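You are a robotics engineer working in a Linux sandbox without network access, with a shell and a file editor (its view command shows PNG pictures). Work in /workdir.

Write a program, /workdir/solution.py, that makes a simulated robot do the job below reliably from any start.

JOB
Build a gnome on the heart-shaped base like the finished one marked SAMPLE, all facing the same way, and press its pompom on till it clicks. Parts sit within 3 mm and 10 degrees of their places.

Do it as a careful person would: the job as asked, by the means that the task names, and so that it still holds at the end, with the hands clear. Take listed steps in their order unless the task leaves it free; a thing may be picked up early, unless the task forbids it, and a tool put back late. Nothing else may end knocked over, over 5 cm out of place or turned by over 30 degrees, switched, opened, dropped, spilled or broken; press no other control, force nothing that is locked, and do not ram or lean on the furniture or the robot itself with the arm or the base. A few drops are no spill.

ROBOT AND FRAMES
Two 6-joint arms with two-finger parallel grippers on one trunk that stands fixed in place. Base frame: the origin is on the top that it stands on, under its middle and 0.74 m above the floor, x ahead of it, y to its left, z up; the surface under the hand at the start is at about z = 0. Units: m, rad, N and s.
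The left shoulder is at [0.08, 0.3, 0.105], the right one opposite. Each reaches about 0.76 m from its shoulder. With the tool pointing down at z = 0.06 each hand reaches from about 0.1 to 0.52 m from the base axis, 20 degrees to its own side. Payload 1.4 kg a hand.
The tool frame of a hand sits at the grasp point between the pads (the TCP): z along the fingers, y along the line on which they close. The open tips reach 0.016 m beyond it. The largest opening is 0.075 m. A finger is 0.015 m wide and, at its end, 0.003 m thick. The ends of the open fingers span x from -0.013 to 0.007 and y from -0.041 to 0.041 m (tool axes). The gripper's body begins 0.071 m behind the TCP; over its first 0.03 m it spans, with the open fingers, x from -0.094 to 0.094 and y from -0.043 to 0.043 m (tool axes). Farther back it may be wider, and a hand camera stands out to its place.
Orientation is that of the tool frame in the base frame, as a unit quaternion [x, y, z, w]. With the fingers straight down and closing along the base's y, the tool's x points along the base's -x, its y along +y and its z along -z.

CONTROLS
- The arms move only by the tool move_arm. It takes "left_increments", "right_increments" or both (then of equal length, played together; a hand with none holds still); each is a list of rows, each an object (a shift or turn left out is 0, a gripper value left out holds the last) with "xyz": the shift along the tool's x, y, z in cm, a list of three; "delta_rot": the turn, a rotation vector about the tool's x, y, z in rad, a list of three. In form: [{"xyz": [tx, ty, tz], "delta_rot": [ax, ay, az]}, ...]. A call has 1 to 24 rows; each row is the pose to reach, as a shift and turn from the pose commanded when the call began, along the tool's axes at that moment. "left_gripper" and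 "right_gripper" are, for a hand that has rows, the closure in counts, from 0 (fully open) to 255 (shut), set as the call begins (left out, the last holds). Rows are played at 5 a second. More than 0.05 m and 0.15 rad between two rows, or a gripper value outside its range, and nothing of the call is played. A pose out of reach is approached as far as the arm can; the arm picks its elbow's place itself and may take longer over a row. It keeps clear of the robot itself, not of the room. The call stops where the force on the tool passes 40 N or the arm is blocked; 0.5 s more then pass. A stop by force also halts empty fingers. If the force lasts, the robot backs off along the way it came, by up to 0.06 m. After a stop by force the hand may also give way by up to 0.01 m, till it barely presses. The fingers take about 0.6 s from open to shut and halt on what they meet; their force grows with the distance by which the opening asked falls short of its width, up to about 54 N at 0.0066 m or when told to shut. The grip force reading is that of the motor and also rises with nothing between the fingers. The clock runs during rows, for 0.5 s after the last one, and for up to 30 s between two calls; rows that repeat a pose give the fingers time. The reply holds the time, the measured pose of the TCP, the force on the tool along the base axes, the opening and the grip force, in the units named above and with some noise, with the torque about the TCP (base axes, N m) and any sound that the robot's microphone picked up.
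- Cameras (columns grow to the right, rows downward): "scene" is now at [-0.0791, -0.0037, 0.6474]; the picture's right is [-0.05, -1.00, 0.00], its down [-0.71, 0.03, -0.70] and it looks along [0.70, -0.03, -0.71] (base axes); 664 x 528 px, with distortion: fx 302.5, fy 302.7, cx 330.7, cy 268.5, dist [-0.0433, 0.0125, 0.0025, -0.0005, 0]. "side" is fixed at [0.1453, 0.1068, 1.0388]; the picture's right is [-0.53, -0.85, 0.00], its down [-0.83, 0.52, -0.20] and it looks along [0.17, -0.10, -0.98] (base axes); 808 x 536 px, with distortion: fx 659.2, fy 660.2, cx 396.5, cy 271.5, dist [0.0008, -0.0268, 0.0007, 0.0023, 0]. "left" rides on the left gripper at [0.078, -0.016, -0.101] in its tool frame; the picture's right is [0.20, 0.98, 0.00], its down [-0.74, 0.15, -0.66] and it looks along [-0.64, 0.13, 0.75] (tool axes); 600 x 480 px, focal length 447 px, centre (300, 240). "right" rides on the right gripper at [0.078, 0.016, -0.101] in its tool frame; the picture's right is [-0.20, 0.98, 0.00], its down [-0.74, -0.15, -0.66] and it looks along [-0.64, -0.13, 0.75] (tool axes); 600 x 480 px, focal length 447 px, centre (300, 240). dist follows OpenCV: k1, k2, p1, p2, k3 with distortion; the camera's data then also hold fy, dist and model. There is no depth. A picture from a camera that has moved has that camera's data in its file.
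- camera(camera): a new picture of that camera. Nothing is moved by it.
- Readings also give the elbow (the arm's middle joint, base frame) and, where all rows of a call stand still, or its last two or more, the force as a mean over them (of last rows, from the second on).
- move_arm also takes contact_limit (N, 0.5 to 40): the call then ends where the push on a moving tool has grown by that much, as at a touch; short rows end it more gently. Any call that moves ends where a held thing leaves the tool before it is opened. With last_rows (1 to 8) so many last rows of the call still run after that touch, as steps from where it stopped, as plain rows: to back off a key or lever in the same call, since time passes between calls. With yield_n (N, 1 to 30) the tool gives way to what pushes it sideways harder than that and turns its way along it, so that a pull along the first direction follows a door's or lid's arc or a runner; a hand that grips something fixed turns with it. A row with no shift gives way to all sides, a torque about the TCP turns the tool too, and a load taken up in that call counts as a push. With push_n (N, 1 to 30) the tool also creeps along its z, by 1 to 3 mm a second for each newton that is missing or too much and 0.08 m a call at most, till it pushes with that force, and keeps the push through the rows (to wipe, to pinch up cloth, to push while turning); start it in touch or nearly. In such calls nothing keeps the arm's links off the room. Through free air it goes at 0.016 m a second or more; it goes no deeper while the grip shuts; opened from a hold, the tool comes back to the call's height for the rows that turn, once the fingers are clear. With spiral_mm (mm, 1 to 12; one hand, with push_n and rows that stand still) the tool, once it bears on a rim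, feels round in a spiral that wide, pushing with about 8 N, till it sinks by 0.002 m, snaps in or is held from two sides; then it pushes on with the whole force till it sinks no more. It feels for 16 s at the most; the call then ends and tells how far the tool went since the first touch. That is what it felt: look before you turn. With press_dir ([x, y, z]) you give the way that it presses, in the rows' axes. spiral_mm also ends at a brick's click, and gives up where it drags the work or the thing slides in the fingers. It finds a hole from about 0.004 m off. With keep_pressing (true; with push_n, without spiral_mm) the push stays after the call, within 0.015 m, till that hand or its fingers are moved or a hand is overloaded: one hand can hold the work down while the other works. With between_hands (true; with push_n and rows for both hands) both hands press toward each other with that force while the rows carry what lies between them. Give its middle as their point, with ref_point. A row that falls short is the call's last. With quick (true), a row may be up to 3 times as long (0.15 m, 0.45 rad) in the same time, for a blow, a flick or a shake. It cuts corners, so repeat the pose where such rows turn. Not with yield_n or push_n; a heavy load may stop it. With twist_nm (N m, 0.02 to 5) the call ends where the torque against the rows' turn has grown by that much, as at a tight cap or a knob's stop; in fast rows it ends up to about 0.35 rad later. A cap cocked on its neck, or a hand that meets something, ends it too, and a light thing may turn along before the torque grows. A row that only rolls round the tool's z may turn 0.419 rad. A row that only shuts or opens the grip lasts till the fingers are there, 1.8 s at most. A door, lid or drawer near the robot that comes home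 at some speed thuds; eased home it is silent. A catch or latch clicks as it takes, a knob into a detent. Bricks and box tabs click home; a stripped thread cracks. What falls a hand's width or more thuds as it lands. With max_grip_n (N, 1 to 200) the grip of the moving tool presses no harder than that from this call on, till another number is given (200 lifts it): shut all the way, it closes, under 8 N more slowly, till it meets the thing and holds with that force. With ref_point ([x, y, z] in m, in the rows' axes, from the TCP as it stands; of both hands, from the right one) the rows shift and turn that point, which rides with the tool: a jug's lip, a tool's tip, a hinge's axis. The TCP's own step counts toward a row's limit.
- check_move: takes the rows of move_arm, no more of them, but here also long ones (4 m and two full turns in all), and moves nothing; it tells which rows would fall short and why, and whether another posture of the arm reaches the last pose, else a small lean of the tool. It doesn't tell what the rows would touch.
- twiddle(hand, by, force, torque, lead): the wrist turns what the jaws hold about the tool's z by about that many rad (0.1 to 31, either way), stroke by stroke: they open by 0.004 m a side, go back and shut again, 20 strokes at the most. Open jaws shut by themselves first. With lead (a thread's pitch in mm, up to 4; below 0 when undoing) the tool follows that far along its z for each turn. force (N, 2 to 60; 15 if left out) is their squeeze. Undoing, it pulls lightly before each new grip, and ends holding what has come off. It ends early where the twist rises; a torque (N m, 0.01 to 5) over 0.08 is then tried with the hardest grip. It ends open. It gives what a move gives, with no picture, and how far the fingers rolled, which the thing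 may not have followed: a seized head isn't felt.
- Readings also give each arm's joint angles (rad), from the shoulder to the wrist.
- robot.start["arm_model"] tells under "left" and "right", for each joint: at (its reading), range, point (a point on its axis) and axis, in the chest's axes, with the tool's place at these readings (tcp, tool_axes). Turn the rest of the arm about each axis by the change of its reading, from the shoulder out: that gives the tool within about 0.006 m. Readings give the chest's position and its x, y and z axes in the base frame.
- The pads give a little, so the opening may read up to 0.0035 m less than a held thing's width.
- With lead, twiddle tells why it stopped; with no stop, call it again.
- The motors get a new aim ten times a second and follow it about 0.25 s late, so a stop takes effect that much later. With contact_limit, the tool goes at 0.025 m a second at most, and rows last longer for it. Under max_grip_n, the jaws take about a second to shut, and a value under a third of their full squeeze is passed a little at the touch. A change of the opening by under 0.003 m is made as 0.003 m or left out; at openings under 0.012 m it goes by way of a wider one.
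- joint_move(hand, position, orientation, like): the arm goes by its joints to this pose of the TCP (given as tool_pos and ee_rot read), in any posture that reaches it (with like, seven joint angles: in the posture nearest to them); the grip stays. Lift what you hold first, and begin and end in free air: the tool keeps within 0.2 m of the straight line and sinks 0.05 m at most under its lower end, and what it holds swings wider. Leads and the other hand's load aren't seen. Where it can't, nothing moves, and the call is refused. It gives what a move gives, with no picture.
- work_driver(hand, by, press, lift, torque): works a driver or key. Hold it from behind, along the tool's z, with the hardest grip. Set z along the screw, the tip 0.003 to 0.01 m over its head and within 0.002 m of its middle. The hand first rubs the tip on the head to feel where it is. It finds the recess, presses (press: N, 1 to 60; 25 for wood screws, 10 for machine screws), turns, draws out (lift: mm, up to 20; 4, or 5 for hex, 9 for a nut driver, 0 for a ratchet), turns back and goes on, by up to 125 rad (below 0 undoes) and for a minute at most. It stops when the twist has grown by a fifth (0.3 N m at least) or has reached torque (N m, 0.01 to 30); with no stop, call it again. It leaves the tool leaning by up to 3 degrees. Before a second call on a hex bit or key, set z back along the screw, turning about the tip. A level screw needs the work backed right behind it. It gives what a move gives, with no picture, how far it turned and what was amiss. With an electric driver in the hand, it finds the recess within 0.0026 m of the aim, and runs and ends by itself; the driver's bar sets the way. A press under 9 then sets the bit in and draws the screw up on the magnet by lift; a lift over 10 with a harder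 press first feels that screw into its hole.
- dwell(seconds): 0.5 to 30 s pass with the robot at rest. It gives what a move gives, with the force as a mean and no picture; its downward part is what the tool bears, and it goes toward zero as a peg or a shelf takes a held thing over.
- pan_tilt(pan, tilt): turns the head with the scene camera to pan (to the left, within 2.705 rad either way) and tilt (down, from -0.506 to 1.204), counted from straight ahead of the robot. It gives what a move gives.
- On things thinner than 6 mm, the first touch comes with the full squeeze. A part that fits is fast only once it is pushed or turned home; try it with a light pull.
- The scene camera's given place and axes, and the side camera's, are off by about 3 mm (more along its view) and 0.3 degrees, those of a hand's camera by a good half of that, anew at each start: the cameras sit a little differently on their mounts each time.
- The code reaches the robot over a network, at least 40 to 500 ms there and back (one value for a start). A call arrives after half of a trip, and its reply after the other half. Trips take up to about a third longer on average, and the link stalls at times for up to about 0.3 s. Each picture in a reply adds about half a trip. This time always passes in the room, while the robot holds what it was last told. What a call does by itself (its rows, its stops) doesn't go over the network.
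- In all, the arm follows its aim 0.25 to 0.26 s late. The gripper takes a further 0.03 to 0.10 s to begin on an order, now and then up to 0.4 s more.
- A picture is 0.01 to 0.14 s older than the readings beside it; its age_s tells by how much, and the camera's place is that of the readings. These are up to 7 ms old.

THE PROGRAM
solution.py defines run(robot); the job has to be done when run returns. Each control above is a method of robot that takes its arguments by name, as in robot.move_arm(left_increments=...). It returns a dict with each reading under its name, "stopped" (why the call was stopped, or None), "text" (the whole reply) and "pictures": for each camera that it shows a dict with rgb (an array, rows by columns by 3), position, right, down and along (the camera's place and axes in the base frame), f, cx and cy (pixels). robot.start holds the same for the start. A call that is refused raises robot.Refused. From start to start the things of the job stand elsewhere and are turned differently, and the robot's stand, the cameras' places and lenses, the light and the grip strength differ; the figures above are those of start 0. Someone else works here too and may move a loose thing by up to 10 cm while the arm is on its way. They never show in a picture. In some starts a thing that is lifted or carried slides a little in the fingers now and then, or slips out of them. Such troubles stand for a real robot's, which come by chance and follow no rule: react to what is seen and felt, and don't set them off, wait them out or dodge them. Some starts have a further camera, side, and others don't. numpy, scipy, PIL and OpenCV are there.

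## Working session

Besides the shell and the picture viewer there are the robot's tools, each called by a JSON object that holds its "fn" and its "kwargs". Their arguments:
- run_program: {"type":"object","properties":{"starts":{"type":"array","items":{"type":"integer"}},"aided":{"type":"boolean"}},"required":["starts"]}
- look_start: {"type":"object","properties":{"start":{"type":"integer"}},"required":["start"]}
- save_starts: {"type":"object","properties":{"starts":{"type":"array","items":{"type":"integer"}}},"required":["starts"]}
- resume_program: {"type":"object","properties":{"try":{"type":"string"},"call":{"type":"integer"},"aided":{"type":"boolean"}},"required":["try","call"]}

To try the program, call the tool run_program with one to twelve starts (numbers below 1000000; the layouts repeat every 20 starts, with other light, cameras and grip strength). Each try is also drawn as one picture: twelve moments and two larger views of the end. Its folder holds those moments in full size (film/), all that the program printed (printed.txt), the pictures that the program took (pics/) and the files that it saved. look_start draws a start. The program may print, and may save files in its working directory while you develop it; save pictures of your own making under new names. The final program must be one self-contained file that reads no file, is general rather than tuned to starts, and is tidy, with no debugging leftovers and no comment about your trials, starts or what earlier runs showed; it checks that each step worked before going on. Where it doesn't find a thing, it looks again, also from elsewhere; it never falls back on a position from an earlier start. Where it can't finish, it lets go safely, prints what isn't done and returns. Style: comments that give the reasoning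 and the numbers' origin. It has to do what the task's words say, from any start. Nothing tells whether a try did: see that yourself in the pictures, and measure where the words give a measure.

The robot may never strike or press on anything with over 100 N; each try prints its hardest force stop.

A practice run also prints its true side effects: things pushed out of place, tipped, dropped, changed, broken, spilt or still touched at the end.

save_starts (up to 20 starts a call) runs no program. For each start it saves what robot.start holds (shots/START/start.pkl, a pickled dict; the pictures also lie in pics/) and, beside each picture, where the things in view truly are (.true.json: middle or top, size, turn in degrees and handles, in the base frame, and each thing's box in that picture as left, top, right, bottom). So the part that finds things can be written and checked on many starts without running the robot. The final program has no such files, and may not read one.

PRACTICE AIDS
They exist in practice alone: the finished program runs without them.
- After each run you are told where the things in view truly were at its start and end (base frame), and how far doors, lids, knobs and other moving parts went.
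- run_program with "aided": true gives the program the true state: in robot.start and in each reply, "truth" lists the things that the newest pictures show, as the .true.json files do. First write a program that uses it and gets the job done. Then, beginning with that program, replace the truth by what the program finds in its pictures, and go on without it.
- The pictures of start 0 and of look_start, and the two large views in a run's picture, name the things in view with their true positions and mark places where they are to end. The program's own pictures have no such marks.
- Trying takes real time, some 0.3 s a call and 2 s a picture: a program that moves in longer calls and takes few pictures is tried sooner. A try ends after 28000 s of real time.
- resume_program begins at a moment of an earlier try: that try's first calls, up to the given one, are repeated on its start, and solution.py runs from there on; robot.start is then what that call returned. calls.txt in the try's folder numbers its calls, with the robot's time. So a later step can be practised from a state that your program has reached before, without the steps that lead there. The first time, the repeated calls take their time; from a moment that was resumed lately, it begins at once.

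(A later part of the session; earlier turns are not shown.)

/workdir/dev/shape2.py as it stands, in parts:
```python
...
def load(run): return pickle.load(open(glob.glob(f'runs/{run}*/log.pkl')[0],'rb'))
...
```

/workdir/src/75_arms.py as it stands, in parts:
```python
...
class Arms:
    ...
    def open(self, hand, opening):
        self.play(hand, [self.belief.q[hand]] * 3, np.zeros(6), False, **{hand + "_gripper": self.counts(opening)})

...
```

```bash
cd /workdir; cat src/40_models.py src/55_belief.py
```

```text
# ---------------------------------------------------------------- the kit
# Millimetres, measured on close-ups of the parts. A model stands on its origin
# and faces its -y. Solids that are not drawn only hide and obstruct.

HEART = np.array([[0, 40.3], [0.5, 42.1], [4.9, 49.4], [12.3, 59.7], [22.9, 69.9], [36.2, 76.8], [50.5, 78.4],
                  [63.9, 74.0], [75.0, 64.7], [82.5, 51.6], [85.0, 36.2], [82.3, 20.4], [75.0, 5.3], [63.9, -9.1],
                  [50.4, -22.7], [36.2, -36.0], [22.9, -48.7], [12.2, -60.3], [4.6, -69.8], [0, -75.7]])
POST, POST_TOP = (-14, 20), 128.3
SLOT = (52, 32)
NOSE_HOLE = (0, -33.5)
BALL_HEIGHT = {"nose": 16.0, "pompom": 11.5}


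def plate(bottom):
    return [Mark(level(mirrored(HEART), bottom + 20))] + [
        prism(HEART * [side, 1], bottom, bottom + 20, drawn=False) for side in (1, -1)]


def slab(width, depth, height):
    return [Mark(level(rectangle(width, depth), height)), prism(rectangle(width, depth), 0, height, drawn=False)]


def square_hole(height):
    return Mark(level(rectangle(9.65, 9.65), height))


def toe(side):
    sole = circle(1, corners=24) * [12.5, 19.45] @ rot_z(side * 10 * DEG)[:2, :2].T
    return loft([(sole * size + [side * 15.5, -27], z) for size, z in
                 [(0.8, 0), (1, 3), (0.965, 9), (0.555, 14.1), (0.05, 15.9)]], crease=90 * DEG)


def stake_half(side):
    return Solid([[side * x * 0.32, y, 77.3 + z * 0.315] for x, z in HEART for y in (-2.1, 2.1)], crease=50 * DEG)


MODELS = {
    "base": plate(0) + [Mark(level(rectangle(12.6, 4.85, SLOT), 20)),
                        loft([(rectangle(side, side, POST), z) for side, z in
                              [(8.95, 20), (8.95, POST_TOP - 1.9), (6.95, POST_TOP)]], crease=40 * DEG)],
    "sample": slab(190, 170, 30) + plate(30) + [
        lathe([(30, 50), (30, 140), (13, 242)], POST, drawn=False),
        prism(rectangle(56, 40, (-14, -10)), 50, 148, drawn=False),
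        prism(rectangle(55, 6, SLOT), 50, 137, drawn=False)],
    "beard board": slab(190, 200, 15) + [lathe([(21.9, 15), (21.9, 68.8)], (-45, 60)),
                                         prism(rectangle(9, 9, (-45, 60)), 69, 80, drawn=False)],
    "hat board": slab(190, 200, 28),
    "shoes": [lathe([(20, 0), (21, 2.5), (21, 13), (20.1, 16)], crease=50 * DEG), square_hole(16), toe(1), toe(-1)],
    "body": [lathe([(25.3, 0), (27.5, 5), (27.9, 11), (27.4, 20), (25.7, 32), (22.2, 55)], crease=50 * DEG),
             square_hole(55)],
    "beard": [lathe([(22.55, 0), (22.55, 12)]), square_hole(12),
              prism(mirrored([[20.1, -5], [19.1, -29.6], [8, -42.1]]), 0.5, 8.35),
              Mark(level(circle(3.0, NOSE_HOLE, 16), 8.35)),
              Solid([[side * x, y, z] for side in (1, -1) for x, y, z in
                     [(22, -22, 0), (22, -22, -12), (18, -34, 0), (16, -34, -14), (6, -42, 0), (5, -42, -20),
                      (1, -36, -47), (8, -28, -25)]], drawn=False)],
    "nose": [ball(9.5, BALL_HEIGHT["nose"]), lathe([(2, 0), (2.45, 0.8), (2.45, 8)], crease=50 * DEG)],
    "stake": [stake_half(1), stake_half(-1), prism(rectangle(12.1, 4), 0, 66)],
    "hat": [lathe([(22.8, 0), (23.5, 3), (23.2, 7), (22.2, 13), (6.15, 84.1)], crease=40 * DEG),
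            lathe([(2.8, 84.1), (2.8, 92.9), (1.8, 93.9)], crease=90 * DEG)],
    "pompom": [ball(12.46, BALL_HEIGHT["pompom"], -67 * DEG)],
}

# Where the kit keeps each part. This is only where to look first.
STOCK = {"shoes": ("beard board", (-45, -35, 15)), "body": ("beard board", (45, 50, 15)),
         "beard": ("beard board", (-45, 60, 69)), "nose": ("beard board", (45, -55, 7.2)),
         "stake": ("hat board", (-45, 75, 3)), "hat": ("hat board", (55, 55, 28)),
         "pompom": ("hat board", (-20, -42, 28))}
BOARD_HEIGHT = {"beard board": 15 * MM, "hat board": 28 * MM}

# Where each part ends, as on the sample.
SEAT = {"shoes": ("base", (*POST, 20)), "body": ("base", (*POST, 36)), "beard": ("base", (*POST, 91)),
        "nose": ("beard", (*NOSE_HOLE, 1.3)), "stake": ("base", (*SLOT, 7)), "hat": ("base", (*POST, 103)),
        "pompom": ("hat", (0, 0, 85))}


def offset(millimetres):
    return pose(p=np.array(millimetres) * MM)


# ---------------------------------------------------------------- the hands
# Millimetres in the tool frame, measured with one hand's camera on the other hand.

# Sections of a finger: z, least and greatest x, and its inner and outer face beyond half the opening.
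FINGER = np.array([[15, -5.06, 5.71, 0, 2.7], [2.4, -16.66, 5.93, 0, 4.84], [-11.66, -29.16, 5.77, 0.73, 7.44],
                   [-36, -52.2, 5.83, 2.5, 17.5], [-60, -90, 7, 2.5, 28]])
FULL_OPENING = 0.0751
HAND_BODY = [prism(rectangle(115, 130, (-37, 0)), -90, -58, drawn=False),
             lathe([(32, -200), (32, -90)], (-44, 0), drawn=False)]


@lru_cache(64)
def hand_model(opening):
    def section(side, z, low, high, inner, outer):
        return [[x, side * (opening / MM / 2 + y), z] for x in (low, high) for y in (inner, outer)]

    return HAND_BODY + [Solid(section(side, *FINGER[k]) + section(side, *FINGER[k + 1]), k < 2, 100 * DEG)
                        for k in range(4) for side in (1, -1)]
# ---------------------------------------------------------------- belief

def sigmas(shift, turn):
    """Six standard deviations of a twist from millimetres and degrees, one or three of each."""
    return np.r_[np.broadcast_to(shift, 3) * MM, np.broadcast_to(turn, 3) * DEG]


def read_joints(reply, hand):
    """The joints read in steps of 1.5 mrad. The tool's pose, told to 0.1 mm and 2 mrad, refines them."""
    q = np.delete(reply[hand + "_joint angles"], 2)
    told = pose(Rotation.from_quat(reply[hand + "_ee_rot"]).as_matrix(), reply[hand + "_tool_pos"])
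    scale = 0.0005 / sigmas(0.07, 0.035)
    J = scale[:, None] * jacobian(hand, q)
    return q + np.linalg.solve(J.T @ J + np.eye(6), J.T @ (scale * twist_to(told, forward(hand, q))))


class Belief:
    """One Kalman filter over the errors of both arms, the cameras' mounts and the poses of all things.

    The readings are millimetres and degrees off, while the fits have play of under a millimetre.
    Every picture ties its camera to what it shows, so that the filter learns the arms as they work.
    Cameras and things are frames that hang on a parent: the room (None), a hand or another thing.
    """

    # What the model of an arm leaves unexplained; it changes gradually with the posture.
    WOBBLE = sigmas((0.35, 0.35, 0.5), 0.09)
    JOLT = sigmas(2, 0.5)

    def __init__(self, start):
        self.P, self.slot, self.terms, self.parent, self.local = np.zeros((0, 0)), {}, {}, {}, {}
        self.q, self.opening, self.slack, self.views = {}, {}, {}, {}
        for hand in SIDE:
            # Six offsets of the joints, the sag of the four loaded ones, and the backlash of the first.
            self.add_terms(hand, np.r_[np.array([1.5, 1.5, 1.5, 2, 2, 4]) * DEG, [0.07] * 4, 0.07 * DEG])
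            self.terms[hand][10] = 0.14 * DEG
            self.add_terms(hand + " foot", sigmas((4, 4, 1.5), (0.6, 0.7, 0.01)))
            self.add_terms(hand + " wobble", self.WOBBLE)
            self.q[hand], self.slack[hand] = read_joints(start, hand), 0.0
            self.opening[hand] = start[hand + "_gripper_width"]
            mount = inv(forward(hand, self.q[hand])) @ Picture(start["pictures"][hand]).told
            self.place(hand + " camera", hand, mount, sigmas(2, 0.2))
            self.place(hand + " fingers", hand, pose(), sigmas(0.05, 0.02))

    def reserve(self, name, sigma):
        if name not in self.slot:
            self.slot[name] = slice(len(self.P), len(self.P) + len(sigma))
            self.P = np.pad(self.P, (0, len(sigma)))
        own = self.slot[name]
        self.P[own, :] = self.P[:, own] = 0
        self.P[own, own] = np.diag(sigma ** 2)

    def add_terms(self, name, sigma):
        self.reserve(name, sigma)
        self.terms[name] = np.zeros(len(sigma))

    def place(self, name, parent, local, sigma):
        self.reserve(name, sigma)
        self.parent[name], self.local[name] = parent, local

    def loosen(self, name, sigma):
        """Allow that a frame has moved by this much, along its parent's axes."""
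        self.P[self.slot[name], self.slot[name]] += np.diag(sigma ** 2)

    def fade(self, name, kept, sigma):
        """Keep a share of what is known about errors that change by chance."""
        self.P[self.slot[name], :] *= kept
        self.P[:, self.slot[name]] *= kept
        self.terms[name] *= kept
        self.loosen(name, sigma * np.sqrt(1 - kept ** 2))

    def family(self, name):
        """A frame and all things that hang on it."""
        return [name] + [kin for child in self.things() if self.parent[child] == name for kin in self.family(child)]

    def supposing(self, poses={}, postures={}):
        """A belief for planning, with things put elsewhere in the room or arms in other postures."""
        other = copy(self)
        other.local, other.q = {**self.local, **poses}, {**self.q, **postures}
        other.parent = {**self.parent, **dict.fromkeys(poses)}
        return other

    def things(self):
        return [name for name in MODELS if name in self.local]

    def root(self, name):
        """The hand that carries a frame, or None."""
        return name if name is None or name in SIDE else self.root(self.parent[name])

    def moved(self, hand, postures):
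        """Take an arm's way to a new reading."""
        way = np.diff(np.vstack([self.q[hand], postures]), axis=0)
        # The first link trails its motor by the gear's backlash, which some 4 mrad take up.
        for step in way[:, 0]:
            self.slack[hand] = np.clip(self.slack[hand] - step / 0.002, -1, 1)
        length = norm(way, 1).sum()
        self.fade(hand + " wobble", np.exp(-length / 0.8) * (1 - min(0.15, length / 0.04)), self.WOBBLE)
        self.q[hand] = postures[-1]

    def joint_rates(self, hand, q):
        return np.c_[np.eye(6), np.diag(weight_levers(hand, q))[:, 1:5], self.slack[hand] * np.eye(6)[0]]

    def foot_rates(self, hand, q):
        return carry(forward(hand, q)[:3, 3] - arm_foot(hand))

    def stray(self, hand, q):
        return self.foot_rates(hand, q) @ self.terms[hand + " foot"] + self.terms[hand + " wobble"]

    def tool_at(self, hand, q):
        """Where the tool truly is when the joints read q."""
        return nudged(forward(hand, q + self.joint_rates(hand, q) @ self.terms[hand]), self.stray(hand, q))

    def joints_for(self, hand, T, margin=None):
        """What the joints read when the tool truly is at T."""
        q = inverse(hand, T)
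        for _ in range(2):
            true = inverse(hand, nudged(T, -self.stray(hand, q)), margin)
            if true is None:
                return None
            q = true - self.joint_rates(hand, q) @ self.terms[hand]
        within = margin is None or (np.all(q > JOINT_MIN + margin) and np.all(q < JOINT_MAX - margin))
        return q if within else None

    def pose(self, name):
        if name is None:
            return pose()
        if name in SIDE:
            return self.tool_at(name, self.q[name])
        return self.pose(self.parent[name]) @ self.local[name]

    def joint_effects(self, hand, name):
        """The twist of a hand, or of what it holds, for a turn of each joint."""
        true = self.q[hand] + self.joint_rates(hand, self.q[hand]) @ self.terms[hand]
        return carry(self.pose(name)[:3, 3] - self.pose(hand)[:3, 3]) @ jacobian(hand, true)

    def rates(self, name):
        """How a frame's twist in the room depends on the errors."""
        J = np.zeros((6, len(self.P)))
        if name in SIDE:
            J[:, self.slot[name]] = jacobian(name, self.q[name]) @ self.joint_rates(name, self.q[name])
            J[:, self.slot[name + " foot"]] = self.foot_rates(name, self.q[name])
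            J[:, self.slot[name + " wobble"]] = np.eye(6)
        elif name is not None:
            R = self.pose(self.parent[name])[:3, :3]
            J = carry(R @ self.local[name][:3, 3]) @ self.rates(self.parent[name])
            J[:, self.slot[name]] += both(R)
        return J

    def rates_from(self, name, other):
        """The same for a frame's twist as another frame sees it, still along the room's axes."""
        return self.rates(name) - carry(self.pose(name)[:3, 3] - self.pose(other)[:3, 3]) @ self.rates(other)

    def doubt(self, name, other):
        H = self.rates_from(name, other)
        return H @ self.P @ H.T

    def sight(self, name, camera, T, sigma):
        """Put a thing where a camera shows it: it shares that camera's errors, besides its own `sigma`."""
        self.place(name, camera, inv(self.pose(camera)) @ T, np.zeros(6))
        self.hang(name, None)
        # It stands on something level, so an error of the camera moves it along the line of sight instead.
        ray = T[:3, 3] - self.pose(camera)[:3, 3]
        change = np.eye(len(self.P))
        change[self.slot[name], self.slot[name]] = np.diag([1, 1, 1, 0, 0, 1.0])
        change[self.slot[name], self.slot[name].start + 2] -= np.r_[ray / ray[2], 0, 0, 0]
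        self.P = change @ self.P @ change.T
        self.loosen(name, sigma)

    def stand(self, name, height, sigma):
        """Let a thing in the room come to stand upright on something level, give or take `sigma`."""
        T, own = self.pose(name), self.slot[name]
        self.local[name] = standing(T[0, 3], T[1, 3], height, yaw_of(T))
        known = slice(own.start + 2, own.start + 5)
        self.P[known, :] = self.P[:, known] = 0
        self.loosen(name, sigma)

    def hang(self, name, parent):
        """Give a frame another parent without moving it."""
        change = np.eye(len(self.P))
        change[self.slot[name]] = both(self.pose(parent)[:3, :3].T) @ self.rates_from(name, parent)
        self.P = change @ self.P @ change.T
        self.parent[name], self.local[name] = parent, inv(self.pose(parent)) @ self.pose(name)

    def view_bias(self, name, camera, points, f):
        """Name and rates of the error that a thing's fit has in one view, from flaws of its model and the light.

        It stays while the view does, so that looking twice tells what has changed but makes nothing surer.
        """
        key, T, eye = f"{name} from {camera}", self.pose(name), self.pose(camera)
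        middle, view = points.mean(0), put(inv(T), eye[:3, 3])
        ray = middle - eye[:3, 3]
        if key not in self.terms:
            self.add_terms(key, np.ones(6))
        self.fade(key, np.exp(-norm(view - self.views.get(key, view)) / (0.3 * norm(ray))), np.ones(6))
        self.views[key] = view
        # Edges are some 0.3 pixels off. That tells little on place and roll, more on distance and lean.
        error = np.hypot(0.3 * norm(ray) / f, 0.08 * MM)
        angle = error / np.sqrt(points.var(0).sum())
        right = unit(np.cross(eye[:3, 1], ray))
        axes = np.c_[right, np.cross(unit(ray), right), unit(ray)]
        sizes = np.diag([error, error, 1.3 * angle * norm(ray), 2.5 * angle, 2.5 * angle, angle])
        return key, carry(T[:3, 3] - middle) @ both(axes) @ sizes

    def absorb(self, H, match, noise):
        PH = self.P @ H.T
        gain = PH @ np.linalg.inv(np.eye(6) + match.information @ (H @ PH + noise))
        step = gain @ match.evidence
        self.P -= gain @ match.information @ PH.T
        self.P = (self.P + self.P.T) / 2
        for key in self.terms:
            self.terms[key] += step[self.slot[key]]
        for key in self.local:
            self.local[key] = nudged(self.local[key], step[self.slot[key]])

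    def model(self, name):
        return MODELS[name] if name in MODELS else hand_model(round(self.opening[name.split()[0]], 4))

    def screens(self, *but):
        """All that may hide something. An edge close beside a finger is left out too, lest it be mistaken."""
        return ([(MODELS[name], self.pose(name), 0.2 * MM) for name in self.things() if name not in but]
                + [(self.model(name), self.pose(name), 1.2 * MM)
                   for name in ("left fingers", "right fingers") if name not in but])

    def see(self, picture, camera, name, moved_by=None):
        """Fit a frame's model to a picture and learn from it. Gives the merit of the fit: 0 if there is none.

        If it does not fit where it should be, it may have moved by the standard deviations `moved_by`.
        """
        eye, model, screens, family = self.pose(camera), self.model(name), self.screens(name), self.family(name)
        points = outline(picture, eye, model, self.pose(name), screens)[0]
        if len(points) < 8:
            return 0
        key, bias = self.view_bias(name, camera, points, picture.f)
        H = self.rates_from(name, camera)
        H[:, self.slot[key]] = bias
        noise = 0.4 ** 2 * bias @ bias.T
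        T, doubt, share = nudged(self.pose(name), bias @ self.terms[key]), H @ self.P @ H.T + noise, 0

        def guide(doubt):
            # A bare outline is easily mistaken; together with all that stands on the thing it is not.
            whole = [piece.moved(inv(self.pose(name)) @ self.pose(kin)) for kin in family for piece in MODELS[kin]]
            return Match(picture, eye, whole, T, doubt, self.screens(*family)).twist

        def fit(doubt):
            return Match(picture, eye, model, T, doubt, screens, guide if family[1:] else None)

        match = fit(doubt)
        if match.in_view and moved_by is not None and (match.quality < 0.62 or match.surprise > 14):
            # The thing may have moved, or an arm between it and the camera, unless this picture has just placed that.
            arms = ({self.root(name)} ^ {self.root(camera)}) - picture.tied - {None}
            loose = {name: moved_by, **{hand + " wobble": self.JOLT for hand in arms}}
            extra = sum(H[:, self.slot[key]] * sigma ** 2 @ H[:, self.slot[key]].T for key, sigma in loose.items())
            wider = fit(doubt + extra)
            if wider.quality > max(0.5, match.quality + (0.1 if match.surprise < 14 else -0.02)) and wider.surprise < 20:
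                # No more is given up of what is known than the picture calls for.
                share = next((s for s in (0, 0.04, 0.08, 0.16, 0.3, 0.6) if wider.solve(doubt + s ** 2 * extra)[1] < 8), 1)
                for key, sigma in loose.items():
                    self.loosen(key, share * sigma)
                match = wider
        if match.quality < 0.45 or match.surprise > 30:
            return 0
        self.absorb(H, match, noise)
        picture.tied |= {self.root(name)} ^ {self.root(camera)}
        return (match.quality - 0.3) * (1 - 0.3 * share) / 0.5

    def see_all(self, picture, camera, leeways, wanted):
        """Learn from all things near a camera, and give those that fit.

        What is fitted first corrects the camera, and so narrows the search for the rest.
        If they then fit badly, the first may have been mistaken, and another is tried as the first.
        """
        eye, trials = self.pose(camera), []
        shown = {name: len(outline(picture, eye, MODELS[name], self.pose(name), self.screens(name), 6)[0])
                 for name in self.things() if norm(self.pose(name)[:3, 3] - eye[:3, 3]) < 0.45}
        weights = {name: np.sqrt(count) * (2 if name in wanted else 1)
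                   for name, count in shown.items() if count > (3 if name in wanted else 15)}
        order = sorted(weights, key=lambda name: -weights[name])
        for first in order[:3]:
            trial, picture.tied = deepcopy(self), set()
            merits = {name: trial.see(picture, camera, name, leeways[name]) for name in sorted(order, key=first.__ne__)}
            score = sum(weights[name] * merits[name] for name in order) / sum(weights.values())
            trials.append((score - 0.03 * len(trials), trial, {name for name in order if merits[name]}))
            if score > 0.75:
                break
        _, trial, seen = max(trials, key=lambda trial: trial[0], default=(0, self, set()))
        self.__dict__ = trial.__dict__
        return seen
```

```bash
cd /workdir; cat dev/mk.py dev/hook.py dev/s_on.py dev/lg.sh dev/p.py; sed -n 1,200p dev/ov.py; cat dev/rp.py
```

```text
# mk.py [run call] [extra.py]: build solution.py with the harness
import sys,glob,pickle,base64
a=sys.argv[1:]; s=''.join(open(f).read() for f in sorted(glob.glob('src/[0-8]*.py')))+open('dev/hook.py').read()
if a and a[0][0].isdigit():
    D=pickle.load(open(glob.glob(f'runs/{a[0]}*/dbg.pkl')[0],'rb')); s+=f'STATE={base64.b64encode(D["ckpt"][int(a[1])])!r}; CALL0={a[1]}\n'; a=a[2:]
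for f in a: s+=open(f).read()
open('solution.py','w').write(s); compile(s,'s','exec')
# ---- development harness
import pickle, traceback, time, base64, zlib
np.set_printoptions(precision=1,suppress=True,linewidth=200,floatmode='fixed')
NAMES={'base':'gnome base','shoes':'gnome shoe block','body':'gnome body','beard':'gnome beard','nose':'gnome nose','hat':'gnome hat','stake':'heart stake','pompom':'pink pompom','sample':'sample gnome','beard board':'beard board','hat board':'hat board'}
class Spy:
    def __init__(s,robot): s.r=robot; s.start=robot.start; s.Refused=robot.Refused; s.n=CALL0; s.last=None; s.pic=None; s.t=0
    def __getattr__(s,k):
        def f(**a):
            s.n+=1; r=getattr(s.r,k)(**a); s.last=r; s.t=r.get('clock',s.t)
            if k=='move_arm': MOVES.append((s.n,a,{x:y for x,y in r.items() if x not in('pictures','truth','text')}))
            if k=='camera': PICS.append(s.n); s.pic=(s.n,{x:y for x,y in r['pictures'][a['camera']].items() if x!='rgb'},r.get('truth'))
            if r.get('stopped') or r.get('heard'): say('!!',r.get('stopped') or '',r.get('heard') or '')
            return r
        return f
MOVES=[]; LOOKS=[]; PICS=[]; LINES=[]; SEEN=[]; CALL0=0; STATE=None; CKPT={}; DEPTH=[0]
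def say(*a): LINES.append('%3d %4.0f '%(SPY.n,SPY.t)+' '.join(str(x) for x in a))
_absorb=Belief.absorb; _see=Belief.see
def absorb(s,H,m,n): s._m=m; _absorb(s,H,m,n)
def see(s,pic,cam,name,moved_by=None):
    s._m=None; s._w=0; r=_see(s,pic,cam,name,moved_by); m=s._m; w=s._w; del s._m,s._w
    s.__dict__.setdefault('_seen',[]).append(f"{name.replace(' fingers','F').replace(' board','B')}:"+(f'{m.quality:.2f}/{m.count}/{m.surprise:.0f}'+(f'!{w:.1f}' if w else '') if r else 'X')); NSEE[0]+=1
    return r
NSEE=[0]; BEFORE=[None]
def seen(B):
    o=B.__dict__.pop('_seen',[]); o+=['(retried)']*(NSEE[0]>len(o)); NSEE[0]=0; return o
_loosen=Belief.loosen
def loosen(s,n,sg):
    if n in s.local and hasattr(s,'_w'): s._w=sg[0]*1000
    _loosen(s,n,sg)
Belief.loosen=loosen; Belief.absorb=absorb; Belief.see=see
def snap(b): return dict(belief=copy(b.belief).__dict__,goal=b.arms.goal,command=b.arms.command,lag={h:l.__dict__ for h,l in b.arms.lag.items()},rest={k:(('PLAN',tuple(v)) if isinstance(v,Plan) else v) for k,v in b.__dict__.items() if k not in('robot','belief','arms','lens','picture')})
def held_miss(b):
    B=b.belief; o=''
    for n in SEAT:
        if n in B.local and B.parent[n] in SIDE and SEAT[n][0] in B.local:
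            S=seat_of(B,n); e=twist_to(B.pose(n),S)
            if norm(e[:2])<.02: o+=f' [{n} xy {(S[:3,:3].T@e[:3])[:2]*1000} z {e[2]*1000:.1f} (entry{(e[2]-HANDLING[n].entry)*1000:+.1f}) rot {S[:3,:3].T@e[3:]/DEG}]'
    return o
def wrapm(cls,name,before=None,after=None):
    f=getattr(cls,name)
    def g(s,*a,**k):
        if before: before(s,*a,**k)
        r=f(s,*a,**k)
        if after: after(s,r,*a,**k)
        return r
    setattr(cls,name,g)
def logged(b,cam):
    B=b.belief; LOOKS.append(dict(n=SPY.pic[0],data=SPY.pic[1],truth=SPY.pic[2],cam=cam,eye=B.pose(cam+' camera'),poses={n:B.pose(n) for n in B.things()+['left fingers','right fingers']},opening=dict(B.opening),q=dict(B.q)))
def b_look(b,hand,*w): BEFORE[0]=pickle.dumps(('look',w,[],snap(b)))
def a_look(b,r,hand,*w):
    logged(b,hand); S=seen(b.belief); say('look',hand[0],'MISSING' if set(w)-r else '',*S,held_miss(b))
    if set(w)-r or SPY.n<14 or any(x in ' '.join(S) for x in(':X','!2','!4','!3','retried')): LOOKS[-1]['before']=zlib.compress(BEFORE[0])
def a_survey(b,r,*a): logged(b,'scene'); say('survey',*seen(b.belief),' '.join('%s:%d,%d,%d/%d'%(n.replace(' board','B'),*np.round(b.belief.pose(n)[:3,3]*1000),round(yaw_of(b.belief.pose(n))/DEG)) for n in b.belief.things()))
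def a_send(A,r,hand,postures,way=None,free=True,**o):
    MOVES[-1][2].update(goal=postures[-1],way=way,lag=A.lag[hand].values.copy()); B=A.belief; e=twist_to(forward(hand,B.q[hand]),forward(hand,postures[-1]))
    say('  move',hand[0],len(postures) if way is None else ''.join('-.+'[int(w)+1] for w in way),'at',np.round(B.pose(hand)[:3,3]*1000).astype(int),'err',e[:3]*1000,'F',A.reply[hand+'_wrist_force'],'w %.1f'%(B.opening[hand]*1000),held_miss(BUILDER))
def b_take(b,name,plan):
    R=plan.grip[:3,:3]; say('== take',name,plan.hand,'cost %.1f az %.0f pitch %.0f turn %.0f'%(plan.cost,wrap(np.arctan2(R[1,2],R[0,2])-np.pi/2)/DEG,np.arccos(-R[2,2])/DEG,plan.turn/DEG))
def ckpt(tag):
    def f(b,name=None,*a): CKPT[SPY.n]=zlib.compress(pickle.dumps((tag,name,[tuple(x) for x in a],snap(b)))); say('== CKPT',tag,name)
    return f
wrapm(Builder,'look',b_look,a_look); wrapm(Builder,'survey',after=a_survey); wrapm(Arms,'play',after=a_send); wrapm(Builder,'take',before=b_take)
wrapm(Builder,'insert',before=ckpt('insert')); wrapm(Builder,'arrange',before=ckpt('arrange'))
_ti=Trouble.__init__
def ti(s,*a): _ti(s,*a); say('TROUBLE',*a)
Trouble.__init__=ti
def restore(blob):
    tag,name,a,S=pickle.loads(zlib.decompress(base64.b64decode(blob))); b=Builder.__new__(Builder); b.robot=SPY
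    b.belief=Belief.__new__(Belief); b.belief.views={}; b.belief.__dict__.update(S['belief']); b.arms=Arms.__new__(Arms); b.arms.__dict__.update(robot=SPY,belief=b.belief,reply=SPY.start,goal=S['goal'],command=S['command'],lag={h:Lag() for h in SIDE}); [b.arms.lag[h].__dict__.update(S['lag'][h]) for h in SIDE]
    b.__dict__.update({k:(Plan(*v[1]) if isinstance(v,tuple) and v and isinstance(v[0],str) and v[0]=='PLAN' else v) for k,v in S['rest'].items()}); v=Picture(dict(rgb=np.zeros((480,600,3),np.uint8),f=447,cx=300,cy=240,right=[1,0,0],down=[0,1,0],along=[0,0,1],position=[0,0,0])); b.lens=dict(left=v,right=v)
    return b,tag,name,[Plan(*x) for x in a]
def script(b,tag,name,a): b.build()
def run(robot):
    global SPY,BUILDER
    SPY=Spy(robot); np.seterr(all='ignore')
    try:
        if STATE: BUILDER,*rest=restore(STATE)
        else: BUILDER,rest=Builder(SPY),(None,None,None)
        script(BUILDER,*rest)
    except Exception: say('Traceback',' | '.join(l.strip() for l in traceback.format_exc().split('\n') if '^' not in l and '~' not in l and 'in g' not in l and 'r=f(' not in l)[-500:])
    finally:
        open('log.txt','w').write('\n'.join(LINES)+'\n'); pickle.dump(dict(moves=MOVES,start={x:y for x,y in robot.start.items() if x not in('pictures','truth','text')},pics=PICS,looks=LOOKS,ckpt=CKPT),open('dbg.pkl','wb'))
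        print('\n'.join(l for l in LINES if 'TROUBLE' in l or 'Traceback' in l or '!!' in l)[-700:])
def script(b,tag,name,a):
    b.build((lambda: b.insert(name,a[0])) if tag=='insert' else (lambda: None))
#!/bin/bash
# lg.sh run from to [grep -v pattern]: compact log
awk -v a=$2 -v b=$3 '$1>=a && $1<=b' runs/$1*/log.txt | grep -v "${4:-@@}" | sed 's/ w [0-9.]* //; s/F \[[^]]*\]//; s/err \[[^]]*\]//; s/rightF:[^ ]* //;s/leftF:[^ ]* //; s/ z [0-9.-]* / /; s/ at \[[^]]*\]//; s/[a-z]*B:[^ ]* //g; s/sample:[^ ]* //; s/:0\./:./g; s/  */ /g; s/\[ /[/g' | cut -c1-150
import re
def sub(f,a,b,n=1):
    s=open(f).read(); assert s.count(a)>=1,(f,a); assert n==0 or s.count(a)==n,(f,a,s.count(a)); open(f,'w').write(s.replace(a,b))
def between(f,a,b,new):
    s=open(f).read(); i=s.index(a); j=s.index(b,i) if b else len(s); open(f,'w').write(s[:i]+new+s[j:])
# ov.py run cols scale n[:x:y:half] ... : overlays of the belief on the pictures
exec(open('dev/shape2.py').read())
import sys
def looks(run):
    d=glob.glob(f'runs/{run}*')[0]; D=pickle.load(open(d+'/dbg.pkl','rb')); out={}
    files=[f for f in sorted(glob.glob(d+'/pics/*.png'),key=lambda f:int(f.split('/')[-1].split('_')[0])) if '/000_' not in f]
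    ns=D.get('pics',[e['n'] for e in D['looks']]); by=dict(zip(ns[::-1],files[::-1]))
    for e in D['looks']: e['file']=by[e['n']]; out[e['n']]=e
    return out
def pic(e): return Picture({**e['data'],'rgb':cv2.imread(e['file'])[...,::-1]})
def mods(e): return {n:(MODELS[n] if n in MODELS else hand_model(round(e['opening'][n.split()[0]],4)),T) for n,T in e['poses'].items()}
if __name__=='__main__' and 'NOOV' not in globals():
    L=looks(sys.argv[1]); ims=[]; sc=float(sys.argv[3])
    for a in sys.argv[4:]:
        raw=a.endswith('r'); a=a.rstrip('r').split(':'); e=L[int(a[0])]; v=pic(e); z=2 if len(a)==1 else 4
        im=draw(v,e['eye'],[] if raw else list(mods(e).values()),z=z,flip=e['cam']!='scene')
        if len(a)>1:
            c=v.project(e['eye'],put(e['poses'][a[1]],A([0,0,float(a[2])*MM]))); c=(v.size-1-c if e['cam']!='scene' else c)*z; h=int(a[3])*z
            im=cv2.getRectSubPix(im,(int(2.5*h),2*h),(float(c[0]),float(c[1])))
        im=cv2.resize(im,(int(600*sc),int(480*sc)),interpolation=cv2.INTER_AREA); cv2.putText(im,a[0]+e['cam'][0],(3,14),0,.5,(0,255,255),1); ims.append(im)
    tile(ims,int(sys.argv[2]))
NOOV=1
exec(open('dev/ov.py').read()); exec(open('dev/hook.py').read())
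np.set_printoptions(precision=1,suppress=True,linewidth=170)
class _S: start=None; n=0; t=0; pic=None
SPY=_S()
def replay(run,call,upto,each=None):
    global BUILDER
    D=pickle.load(open(glob.glob(f'runs/{run}*/dbg.pkl')[0],'rb')); b,tag,name,a=restore(base64.b64encode(D['ckpt'][call])); BUILDER=b
    L=looks(run); M={n:(x,r) for n,x,r in D['moves']}; B=b.belief
    for n in range(call+1,upto+1):
        SPY.n=n
        if n in M:
            x,r=M[n]; h='left' if 'left_increments' in x else 'right'; B.moved(h,A([read_joints(r,h)])); B.moved(OTHER[h],[read_joints(r,OTHER[h])]); B.opening[h]=r[h+'_gripper_width']
        elif n in L and L[n]['cam']!='scene':
            e=L[n]; SPY.pic=(n,e['data'],None); b.picture=lambda c:pic(e)
            if each: each(b,e)
            b.look(e['cam'],name,SEAT[name][0])
    return b
def shot(B,v,hand,sc=.75):
    its=[(B.model(n),B.pose(n)) for n in B.things()+['left fingers','right fingers']]
    return cv2.resize(draw(v,B.pose(hand+' camera'),its,flip=hand!='scene'),(int(600*sc),int(480*sc)),interpolation=cv2.INTER_AREA)
def relook(run,n):
    global BUILDER
    e=looks(run)[n]; b,tag,w,_=restore(base64.b64encode(e['before'])); BUILDER=b; v=pic(e); SPY.n=n; SPY.pic=(n,e['data'],None); b.picture=lambda c:v
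    b.look(e['cam'],*w); return b,v,e
```

```bash
cd /workdir; grep CKPT runs/027_start14/log.txt; grep -n "TROUBLE" runs/027_start14/log.txt; dev/lg.sh 027_start14 222 300 "move"
```

```text
 12   34 == CKPT arrange shoes
 41   90 == CKPT insert shoes
 68  124 == CKPT arrange body
 80  142 == CKPT insert body
102  164 == CKPT arrange beard
114  182 == CKPT insert beard
135  207 == CKPT arrange nose
148  231 == CKPT insert nose
170  253 == CKPT arrange stake
183  277 == CKPT insert stake
401:399  528 TROUBLE the stake doesn't go in
404:401  534 TROUBLE the left arm has no clear way
406:402  538 TROUBLE the left arm has no clear way
408:403  544 TROUBLE the left arm has no clear way
222 325 look r MISSING stake:.82/246/0 hat:.80/137/0 
223 325 look l base:.85/155/0 stake:.90/113/0 body:.89/73/0 shoes:.90/115/0 beard:.73/67/0 
224 325 look r MISSING stake:.83/246/0 hat:.79/137/0 
225 325 look l base:.85/155/0 stake:.90/113/0 body:.88/73/0 shoes:.90/115/0 beard:.73/67/0 
226 325 look r MISSING stake:.83/246/0 hat:.79/137/0 
227 325 look l base:.85/155/0 stake:.90/113/1 body:.88/73/0 shoes:.90/115/0 beard:.72/66/0 
228 325 look r MISSING stake:.82/246/0 hat:.79/137/0 
229 325 look l base:.86/155/1 stake:.90/112/1 body:.88/73/0 shoes:.90/115/1 beard:.74/66/0 
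231 333 look r MISSING stake:.81/247/0 hat:.79/139/3 
232 333 look l base:.86/155/0 stake:.77/156/2 body:.89/73/0 shoes:.92/115/0 beard:.73/66/0 
234 337 look r MISSING stake:.80/246/0 hat:.81/141/0 
235 337 look l base:.85/155/0 stake:.82/102/3 body:.89/74/0 shoes:.92/115/0 beard:.75/66/0 
236 337 look r MISSING stake:.81/246/0 hat:.80/141/0 
237 337 look l base:.85/154/0 stake:.82/103/1 body:.88/73/0 shoes:.91/115/0 beard:.74/66/0 
238 337 look r MISSING stake:.81/246/0 hat:.79/141/0 
239 337 look l base:.84/154/0 stake:.80/102/2 body:.87/73/0 shoes:.91/115/0 beard:.69/66/0 
240 337 look r MISSING stake:.81/246/0 hat:.79/141/0 
241 337 look l base:.84/154/1 stake:.81/102/2 body:.87/73/0 shoes:.91/115/0 beard:.72/66/0 
242 337 look r MISSING stake:.82/246/0 hat:.79/141/0 
243 337 look l base:.84/154/1 stake:.81/103/2 body:.87/74/0 shoes:.91/115/0 beard:.73/65/0 
245 345 look r MISSING stake:.80/246/0 hat:.88/89/4 
246 345 look l base:.83/154/0 stake:.69/140/3 body:.88/73/0 shoes:.92/115/0 beard:.73/66/0 
248 349 look r MISSING stake:.79/246/0 hat:.90/82/1 
249 349 look l base:.84/154/0 stake:.79/40/1 body:.88/73/0 shoes:.92/115/0 beard:.72/66/0 
250 349 look r MISSING stake:.79/246/0 hat:.91/82/0 
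251 349 look l base:.84/154/0 stake:.81/40/0 body:.88/73/0 shoes:.93/115/0 beard:.72/66/0 
252 349 look r MISSING stake:.79/246/0 hat:.93/82/0 
253 349 look l base:.84/154/0 stake:.83/40/0 body:.87/73/0 shoes:.93/115/0 beard:.71/66/0 
254 349 look r MISSING stake:.79/246/0 hat:.92/82/0 
255 349 look l base:.84/154/0 stake:.79/39/0 body:.87/73/0 shoes:.93/115/0 beard:.71/66/0 
256 349 look r MISSING stake:.79/246/0 hat:.93/82/0 
257 349 look l base:.84/154/1 stake:.80/39/0 body:.87/73/0 shoes:.93/115/0 beard:.71/66/0 
259 357 look r MISSING stake:.78/246/0 hat:.92/61/0 
260 357 look l base:.82/154/0 stake:.74/164/1 body:.87/73/0 shoes:.92/115/0 beard:.71/66/0 
262 362 look r MISSING stake:.80/248/0 hat:.92/53/0 
263 362 look l base:.84/153/1 stake:.75/137/1 body:.88/74/0 shoes:.91/115/0 beard:.72/65/0 
264 362 look r MISSING stake:.80/247/0 hat:.91/53/0 
265 362 look l base:.84/153/0 stake:.74/137/0 body:.88/73/0 shoes:.92/116/0 beard:.72/66/0 
266 362 look r MISSING stake:.80/248/0 hat:.91/53/0 
267 362 look l base:.83/154/0 stake:.73/137/0 body:.88/73/0 shoes:.92/115/0 beard:.72/66/0 
268 362 look r MISSING stake:.80/247/0 hat:.91/54/0 
269 362 look l base:.83/154/0 stake:.73/137/0 body:.88/73/0 shoes:.92/115/0 beard:.73/66/0 
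270 362 look r MISSING stake:.80/247/0 hat:.92/54/0 
271 362 look l base:.82/154/1 stake:.70/137/0 body:.88/73/0 shoes:.91/115/0 beard:.73/66/0 
273 371 look r MISSING stake:.79/246/0 beard:.77/44/1 hat:.87/40/0 
274 371 look l base:.83/154/0 stake:.74/247/2 body:.89/74/0 shoes:.92/116/0 beard:.73/64/0 
276 376 look r MISSING stake:.80/248/0 
277 376 look l base:.83/154/0 stake:.71/151/3 body:.88/73/0 shoes:.91/115/0 beard:.72/61/0 
278 376 look r MISSING stake:.79/248/0 
279 376 look l base:.84/154/0 stake:.71/151/2 body:.88/73/0 shoes:.91/115/0 beard:.74/61/0 
280 376 look r MISSING stake:.80/248/0 
281 376 look l base:.84/154/0 stake:.70/151/2 body:.89/73/0 shoes:.90/115/0 beard:.75/60/0 
282 376 look r MISSING stake:.80/248/0 
283 376 look l base:.84/154/0 stake:.71/151/1 body:.89/72/0 shoes:.91/115/0 beard:.76/60/0 
284 376 look r MISSING stake:.79/248/0 
285 376 look l base:.83/154/0 stake:.71/151/1 body:.89/72/0 shoes:.92/115/0 beard:.74/60/0 
287 386 look r stake:.78/246/0 base:.73/62/5 beard:.83/65/1 
288 386 look l base:.86/153/0 stake:.75/241/2 body:.88/70/0 shoes:.92/116/0 beard:.76/60/0 
290 392 look r MISSING stake:.79/246/0 
291 392 look l base:.84/153/1 stake:.79/126/2 body:.87/71/0 shoes:.91/116/0 beard:.74/59/0 
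292 392 look r MISSING stake:.78/246/0 
293 392 look l base:.83/152/0 stake:.77/126/1 body:.87/71/0 shoes:.91/116/0 beard:.74/59/0 
294 392 look r MISSING stake:.78/246/0 
295 392 look l base:.83/152/0 stake:.75/126/1 body:.86/70/0 shoes:.92/116/0 beard:.74/58/0 
296 392 look r MISSING stake:.79/246/0 
297 392 look l base:.84/153/0 stake:.75/127/1 body:.86/70/0 shoes:.91/116/0 beard:.75/59/0 
298 392 look r MISSING stake:.78/246/0 
299 392 look l base:.84/153/0 stake:.74/128/1 body:.86/70/0 shoes:.91/116/0 beard:.75/58/0 
```

```bash
cd /workdir; awk '$1>=170 && $1<=250' runs/027_start14/log.txt | cut -c1-230 | grep -v "look l" | head -70; python dev/ov.py 027_start14 3 0.75 186 187 189 190 222 223
```

```text
170  253 look r  rightF:0.97/85/0 beard:0.72/159/2 nose:0.67/60/3 base:0.84/54/0 body:0.78/66/0 
170  253 == CKPT arrange stake
170  253 == take stake right cost 0.6 az 0 pitch 12 turn 0
171  260   move l 21 at [235 432 205] err [ 0.1 -1.4 -1.6] F [0.5, 0.8, 0.6] w 49.2 
172  265   move r 16 at [ 293 -216  125] err [ 1.5 -0.1  2.3] F [1.9, 1.0, 1.6] w 75.0 
173  265 look r  rightF:0.97/85/0 stake:0.75/229/3 hatB:0.90/140/1 hat:0.78/124/1 base:0.98/36/1 
174  268   move r 5 at [ 350 -190  142] err [-0.8  2.1  0.6] F [-2.9, -0.9, -1.8] w 75.0 
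175  268 look r  rightF:0.95/85/0 stake:0.82/222/2 sample:0.91/104/3 hatB:0.91/89/0 hat:0.76/56/0 base:0.97/29/0 
176  270   move r 3 at [ 349 -191  120] err [-1.1 -1.2 -1.5] F [1.1, 0.9, 1.1] w 75.0 
177  270 look r  rightF:0.96/85/0 stake:0.84/232/3 hatB:0.92/116/1 sample:0.92/88/1 hat:0.78/68/0 base:0.94/31/1 
178  271   move r 2 at [ 351 -191  107] err [ 0.2 -0.7  0.4] F [0.8, -0.4, 1.9] w 75.0 
179  271 look r  rightF:0.95/85/0 stake:0.86/238/1 hatB:0.91/128/0 sample:0.92/58/0 hat:0.78/61/0 base:0.94/26/0 
180  273   move r .+.... at [ 351 -191  102] err [-0.2  0.3  0.7] F [-2.3, -1.1, -0.5] w 75.0 
181  276   move r ...... at [ 351 -191  102] err [-0.1  0.3 -0.2] F [-1.9, 0.5, -0.4] w 52.6 
182  277   move r 5 at [ 351 -191  142] err [0.4 0.5 0.1] F [-1.4, -0.6, -1.1] w 52.6 
183  277 look r  stake:0.82/248/1 hatB:0.92/98/0 sample:0.93/44/0 hat:0.73/47/0 base:0.98/31/0 
183  277 == CKPT insert stake
184  281   move r 13 at [332 -32 139] err [ 0.4 -1.8  0.2] F [-2.2, -3.6, -1.4] w 52.6  [stake xy [1.2 1.4] z 33.3 (entry+20.3) rot [-0.1  0.1  0.1]]
186  299   move l 31 at [255  23 120] err [32.3 57.3 38.8] F [-4.7, 25.4, 15.5] w 72.6 
187  299 look r MISSING stake:0.82/249/2 sample:0.76/90/9!4.0 hat:0.69/103/4 hatB:0.91/70/5 
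189  302   move r 3 at [ 352 -130  119] err [ 24.7 -99.0  -8.5] F [11.1, -18.4, -4.4] w 52.6 
190  302 look r MISSING stake:0.80/247/2 sample:0.77/78/5 hat:0.76/121/9 hatB:0.92/76/13 
192  302 look r MISSING stake:0.79/248/2 sample:0.78/78/2 hat:0.77/132/0 hatB:0.92/76/1 
194  302 look r MISSING stake:0.80/246/1 sample:0.78/78/1 hatB:0.91/77/0 hat:0.77/132/0 
196  302 look r MISSING stake:0.80/246/1 hat:0.76/132/0 sample:0.78/78/1 hatB:0.90/77/0 
198  302 look r MISSING stake:0.81/245/1 sample:0.79/78/1 hatB:0.91/77/0 hat:0.77/132/1 
200  302 look r MISSING stake:0.80/244/1 sample:0.78/79/0 hatB:0.92/78/0 hat:0.78/132/1 
202  310   move r .+.... at [ 355 -129  118] err [ 3.3  3.2 16.6] F [-2.2, -1.6, 4.8] w 52.6 
203  310 look r MISSING stake:0.80/247/0!0.5 sample:0.90/75/3!2.4 hat:0.80/130/5!4.0 hatB:0.91/74/4!2.4 
205  314   move r .-.... at [ 358 -120  127] err [3.5 4.9 0.3] F [1.4, 0.7, -0.8] w 52.6 
206  314 look r MISSING stake:0.82/248/3 sample:0.70/92/2!0.6 hat:0.76/132/2 hatB:0.88/69/4 
208  314 look r MISSING stake:0.82/246/1 sample:0.67/93/1 hat:0.77/133/0 hatB:0.91/69/0 
210  314 look r MISSING stake:0.82/246/0 sample:0.72/93/1 hat:0.78/133/0 hatB:0.91/69/0 
212  314 look r MISSING stake:0.82/246/0 sample:0.73/93/0 hat:0.76/133/1 hatB:0.91/69/0 
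214  314 look r MISSING stake:0.81/246/0 sample:0.74/93/0 hat:0.76/133/1 hatB:0.90/69/0 
216  322   move r .+.... at [ 361 -112  108] err [2.3 6.7 6.4] F [-0.6, -1.9, -0.2] w 52.6 
217  322 look r MISSING stake:0.81/242/0 hatB:0.90/81/7 hat:0.76/124/1 sample:0.89/58/3 
219  325   move r .-.... at [ 363 -106  134] err [2.8 6.4 4.4] F [1.6, 1.8, 1.2] w 52.6 
220  325 look r MISSING stake:0.82/246/0 sample:0.70/112/3 hat:0.80/137/3 hatB:0.93/58/1 
222  325 look r MISSING stake:0.82/246/0 sample:0.70/112/0 hat:0.80/137/0 hatB:0.93/58/0 
224  325 look r MISSING stake:0.83/246/0 sample:0.71/112/0 hat:0.79/137/0 hatB:0.93/58/0 
226  325 look r MISSING stake:0.83/246/0 sample:0.71/112/0 hat:0.79/137/0 hatB:0.93/58/0 
228  325 look r MISSING stake:0.82/246/0 sample:0.72/111/0 hat:0.79/137/0 hatB:0.93/58/0 
230  333   move r .+.... at [ 367 -100  111] err [2.7 6.1 8.8] F [-0.1, -0.6, 1.1] w 52.6 
231  333 look r MISSING stake:0.81/247/0 hat:0.79/139/3 sample:0.70/73/4 hatB:0.94/67/1 
233  337   move r .-.... at [367 -93 139] err [1.1 7.0 2.4] F [1.5, 0.9, 0.2] w 52.6 
234  337 look r MISSING stake:0.80/246/0 sample:0.71/117/5 hat:0.81/141/0 hatB:0.92/50/0 
236  337 look r MISSING stake:0.81/246/0 sample:0.72/117/0 hat:0.80/141/0 hatB:0.92/50/0 
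238  337 look r MISSING stake:0.81/246/0 sample:0.71/117/0 hat:0.79/141/0 hatB:0.93/50/0 
240  337 look r MISSING stake:0.81/246/0 sample:0.72/117/1 hat:0.79/141/0 hatB:0.91/50/0 
242  337 look r MISSING stake:0.82/246/0 sample:0.73/117/1 hat:0.79/141/0 hatB:0.89/50/0 
244  345   move r .+.... at [370 -85 112] err [1.3 7.1 7.9] F [-0.5, -2.2, -0.9] w 52.6 
245  345 look r MISSING stake:0.80/246/0 sample:0.68/83/6 hatB:0.94/63/4 hat:0.88/89/4 
247  349   move r .-.... at [370 -79 148] err [1.8 7.5 5.0] F [1.7, 0.5, -0.7] w 52.6 
248  349 look r MISSING stake:0.79/246/0 sample:0.76/114/5 hat:0.90/82/1 hatB:0.92/44/1 
250  349 look r MISSING stake:0.79/246/0 sample:0.76/114/0 hat:0.91/82/0 hatB:0.92/44/0 Traceback (most recent call last):
  File "/workdir/dev/ov.py", line 15, in <module>
    raw=a.endswith('r'); a=a.rstrip('r').split(':'); e=L[int(a[0])]; v=pic(e); z=2 if len(a)==1 else 4
                                                       ~^^^^^^^^^^^
KeyError: 186
```

```bash
cd /workdir; ls runs/027_start14 runs/027_start14/film | head -40; sed -n 183,192p runs/027_start14/calls.txt | cut -c1-400; python - <<'E'
import pickle,numpy as np
D=pickle.load(open('runs/027_start14/dbg.pkl','rb'))
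for n,a,r in D['moves']:
    if 184<=n<=189:
        print(n,list(a),len(a.get('left_increments',a.get('right_increments'))))
        for k in r:
            if k not in('lag','way','chest position','chest axes'): print('   ',k,r[k])
E
```

```text
runs/027_start14:
calls.txt
dbg.pkl
film
film.png
log.txt
pics
printed.txt
solution.py

runs/027_start14/film:
00_0s.png
01_29s.png
02_56s.png
03_82s.png
04_108s.png
05_138s.png
06_175s.png
07_231s.png
08_297s.png
09_371s.png
10_462s.png
11_544s.png
183 277.5 s camera
184 281.4 s move_arm
185 296.6 s move_arm
186 298.8 s move_arm
187 298.9 s camera
188 299.6 s camera
189 301.9 s move_arm
190 302.1 s camera
191 302.6 s camera
192 303.2 s camera
184 ['right_increments'] 14
    stopped None
    clock 281.4
    left_tool_pos [0.2399, 0.4383, 0.208]
    left_ee_rot [-0.311, 0.924, 0.068, 0.211]
    left_wrist_force [0.6, 0.4, 1.8]
    left_ft_torque [0.0, 0.02, 0.01]
    left_gripper_width 0.0492
    left_grasp_force 0.1
    left_joint angles [-0.661, -0.358, 0.0, 1.798, 1.255, 1.56, -0.01]
    left_elbow [0.003, 0.2549, 0.3522]
    right_tool_pos [0.3352, -0.0258, 0.1394]
    right_ee_rot [0.24, 0.966, -0.014, 0.1]
    right_wrist_force [-2.2, -3.6, -1.4]
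    right_ft_torque [0.05, 0.03, 0.04]
    right_gripper_width 0.0526
    right_grasp_force 32.1
    right_joint angles [0.756, 0.443, 0.0, 1.204, 1.41, 1.754, 1.236]
    right_elbow [0.1569, -0.2091, 0.3439]
    right joints allow a turn about the tool's z of [0.698, -3.491]
    head pan, tilt [-0.08, 0.902]
    goal [0.76149134 0.44854815 1.1960154  1.41436708 1.75727603 1.24312106]
185 ['left_increments', 'left_gripper'] 24
    stopped None
    clock 296.6
    left_tool_pos [0.2192, 0.067, 0.1763]
    left_ee_rot [-0.04, 0.88, 0.018, 0.473]
    left_wrist_force [9.0, 9.1, 3.0]
    left_ft_torque [-0.65, 0.42, 0.35]
    left_gripper_width 0.0743
    left_grasp_force 0.0
    left_joint angles [1.388, -0.14, 0.0, 1.906, 1.223, 2.55, 1.395]
    left_elbow [0.0571, 0.3169, 0.3659]
    right_tool_pos [0.3134, -0.0559, 0.1411]
    right_ee_rot [0.164, 0.98, -0.084, 0.077]
    right_wrist_force [-4.9, -7.3, -0.9]
    right_ft_torque [0.87, -0.99, 1.35]
    right_gripper_width 0.0526
    right_grasp_force 31.6
    right_joint angles [0.763, 0.445, 0.0, 1.201, 1.539, 1.796, 1.1]
    right_elbow [0.156, -0.2081, 0.343]
    left joints allow a turn about the tool's z of [3.665, -0.524]
    head pan, tilt [-0.08, 0.902]
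186 ['left_increments', 'left_gripper'] 8
    stopped None
    clock 298.8
    left_tool_pos [0.2556, 0.0165, 0.125]
    left_ee_rot [-0.05, 0.855, 0.035, 0.515]
    left_wrist_force [-4.7, 25.4, 15.5]
    left_ft_torque [-2.29, -0.05, -0.31]
    left_gripper_width 0.0726
    left_grasp_force 0.0
    left_joint angles [1.34, 0.103, 0.0, 1.922, 0.922, 2.646, 1.342]
    left_elbow [0.0709, 0.2541, 0.3682]
    right_tool_pos [0.358, -0.1189, 0.1322]
    right_ee_rot [0.155, 0.951, -0.209, 0.169]
    right_wrist_force [5.2, -22.5, -12.6]
    right_ft_torque [-0.11, -1.22, 2.08]
    right_gripper_width 0.0526
    right_grasp_force 31.7
    right_joint angles [0.695, 0.478, 0.0, 1.234, 1.539, 2.107, 1.049]
    right_elbow [0.1688, -0.2101, 0.3399]
    left joints allow a turn about the tool's z of [3.491, -0.698]
    head pan, tilt [-0.08, 0.902]
    goal [1.39484271 0.18635581 1.91502282 0.7237804  2.44877037 1.26532839]
189 ['right_increments'] 4
    stopped None
    clock 301.9
    left_tool_pos [0.254, 0.0184, 0.1171]
    left_ee_rot [-0.033, 0.857, 0.052, 0.512]
    left_wrist_force [-5.6, 22.7, 14.4]
    left_ft_torque [-2.23, -0.42, -0.41]
    left_gripper_width 0.0726
    left_grasp_force 0.1
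    left_joint angles [1.346, 0.124, 0.0, 1.927, 0.929, 2.644, 1.323]
    left_elbow [0.0716, 0.249, 0.3669]
    right_tool_pos [0.3553, -0.1215, 0.1184]
    right_ee_rot [0.165, 0.949, -0.207, 0.171]
    right_wrist_force [11.1, -18.4, -4.4]
    right_ft_torque [-0.19, -0.89, 1.66]
    right_gripper_width 0.0526
    right_grasp_force 31.9
    right_joint angles [0.693, 0.454, 0.0, 1.321, 1.475, 2.107, 1.068]
    right_elbow [0.1639, -0.2129, 0.3419]
    right joints allow a turn about the tool's z of [0.698, -3.491]
    head pan, tilt [-0.08, 0.902]
    goal [0.7634056  0.41116318 1.30050201 1.32772979 1.7384936  1.24327472]
```

```bash
cd /workdir; python dev/ov.py 027_start14 2 0.9 187 188 190 191
```

```text
(no output)
```

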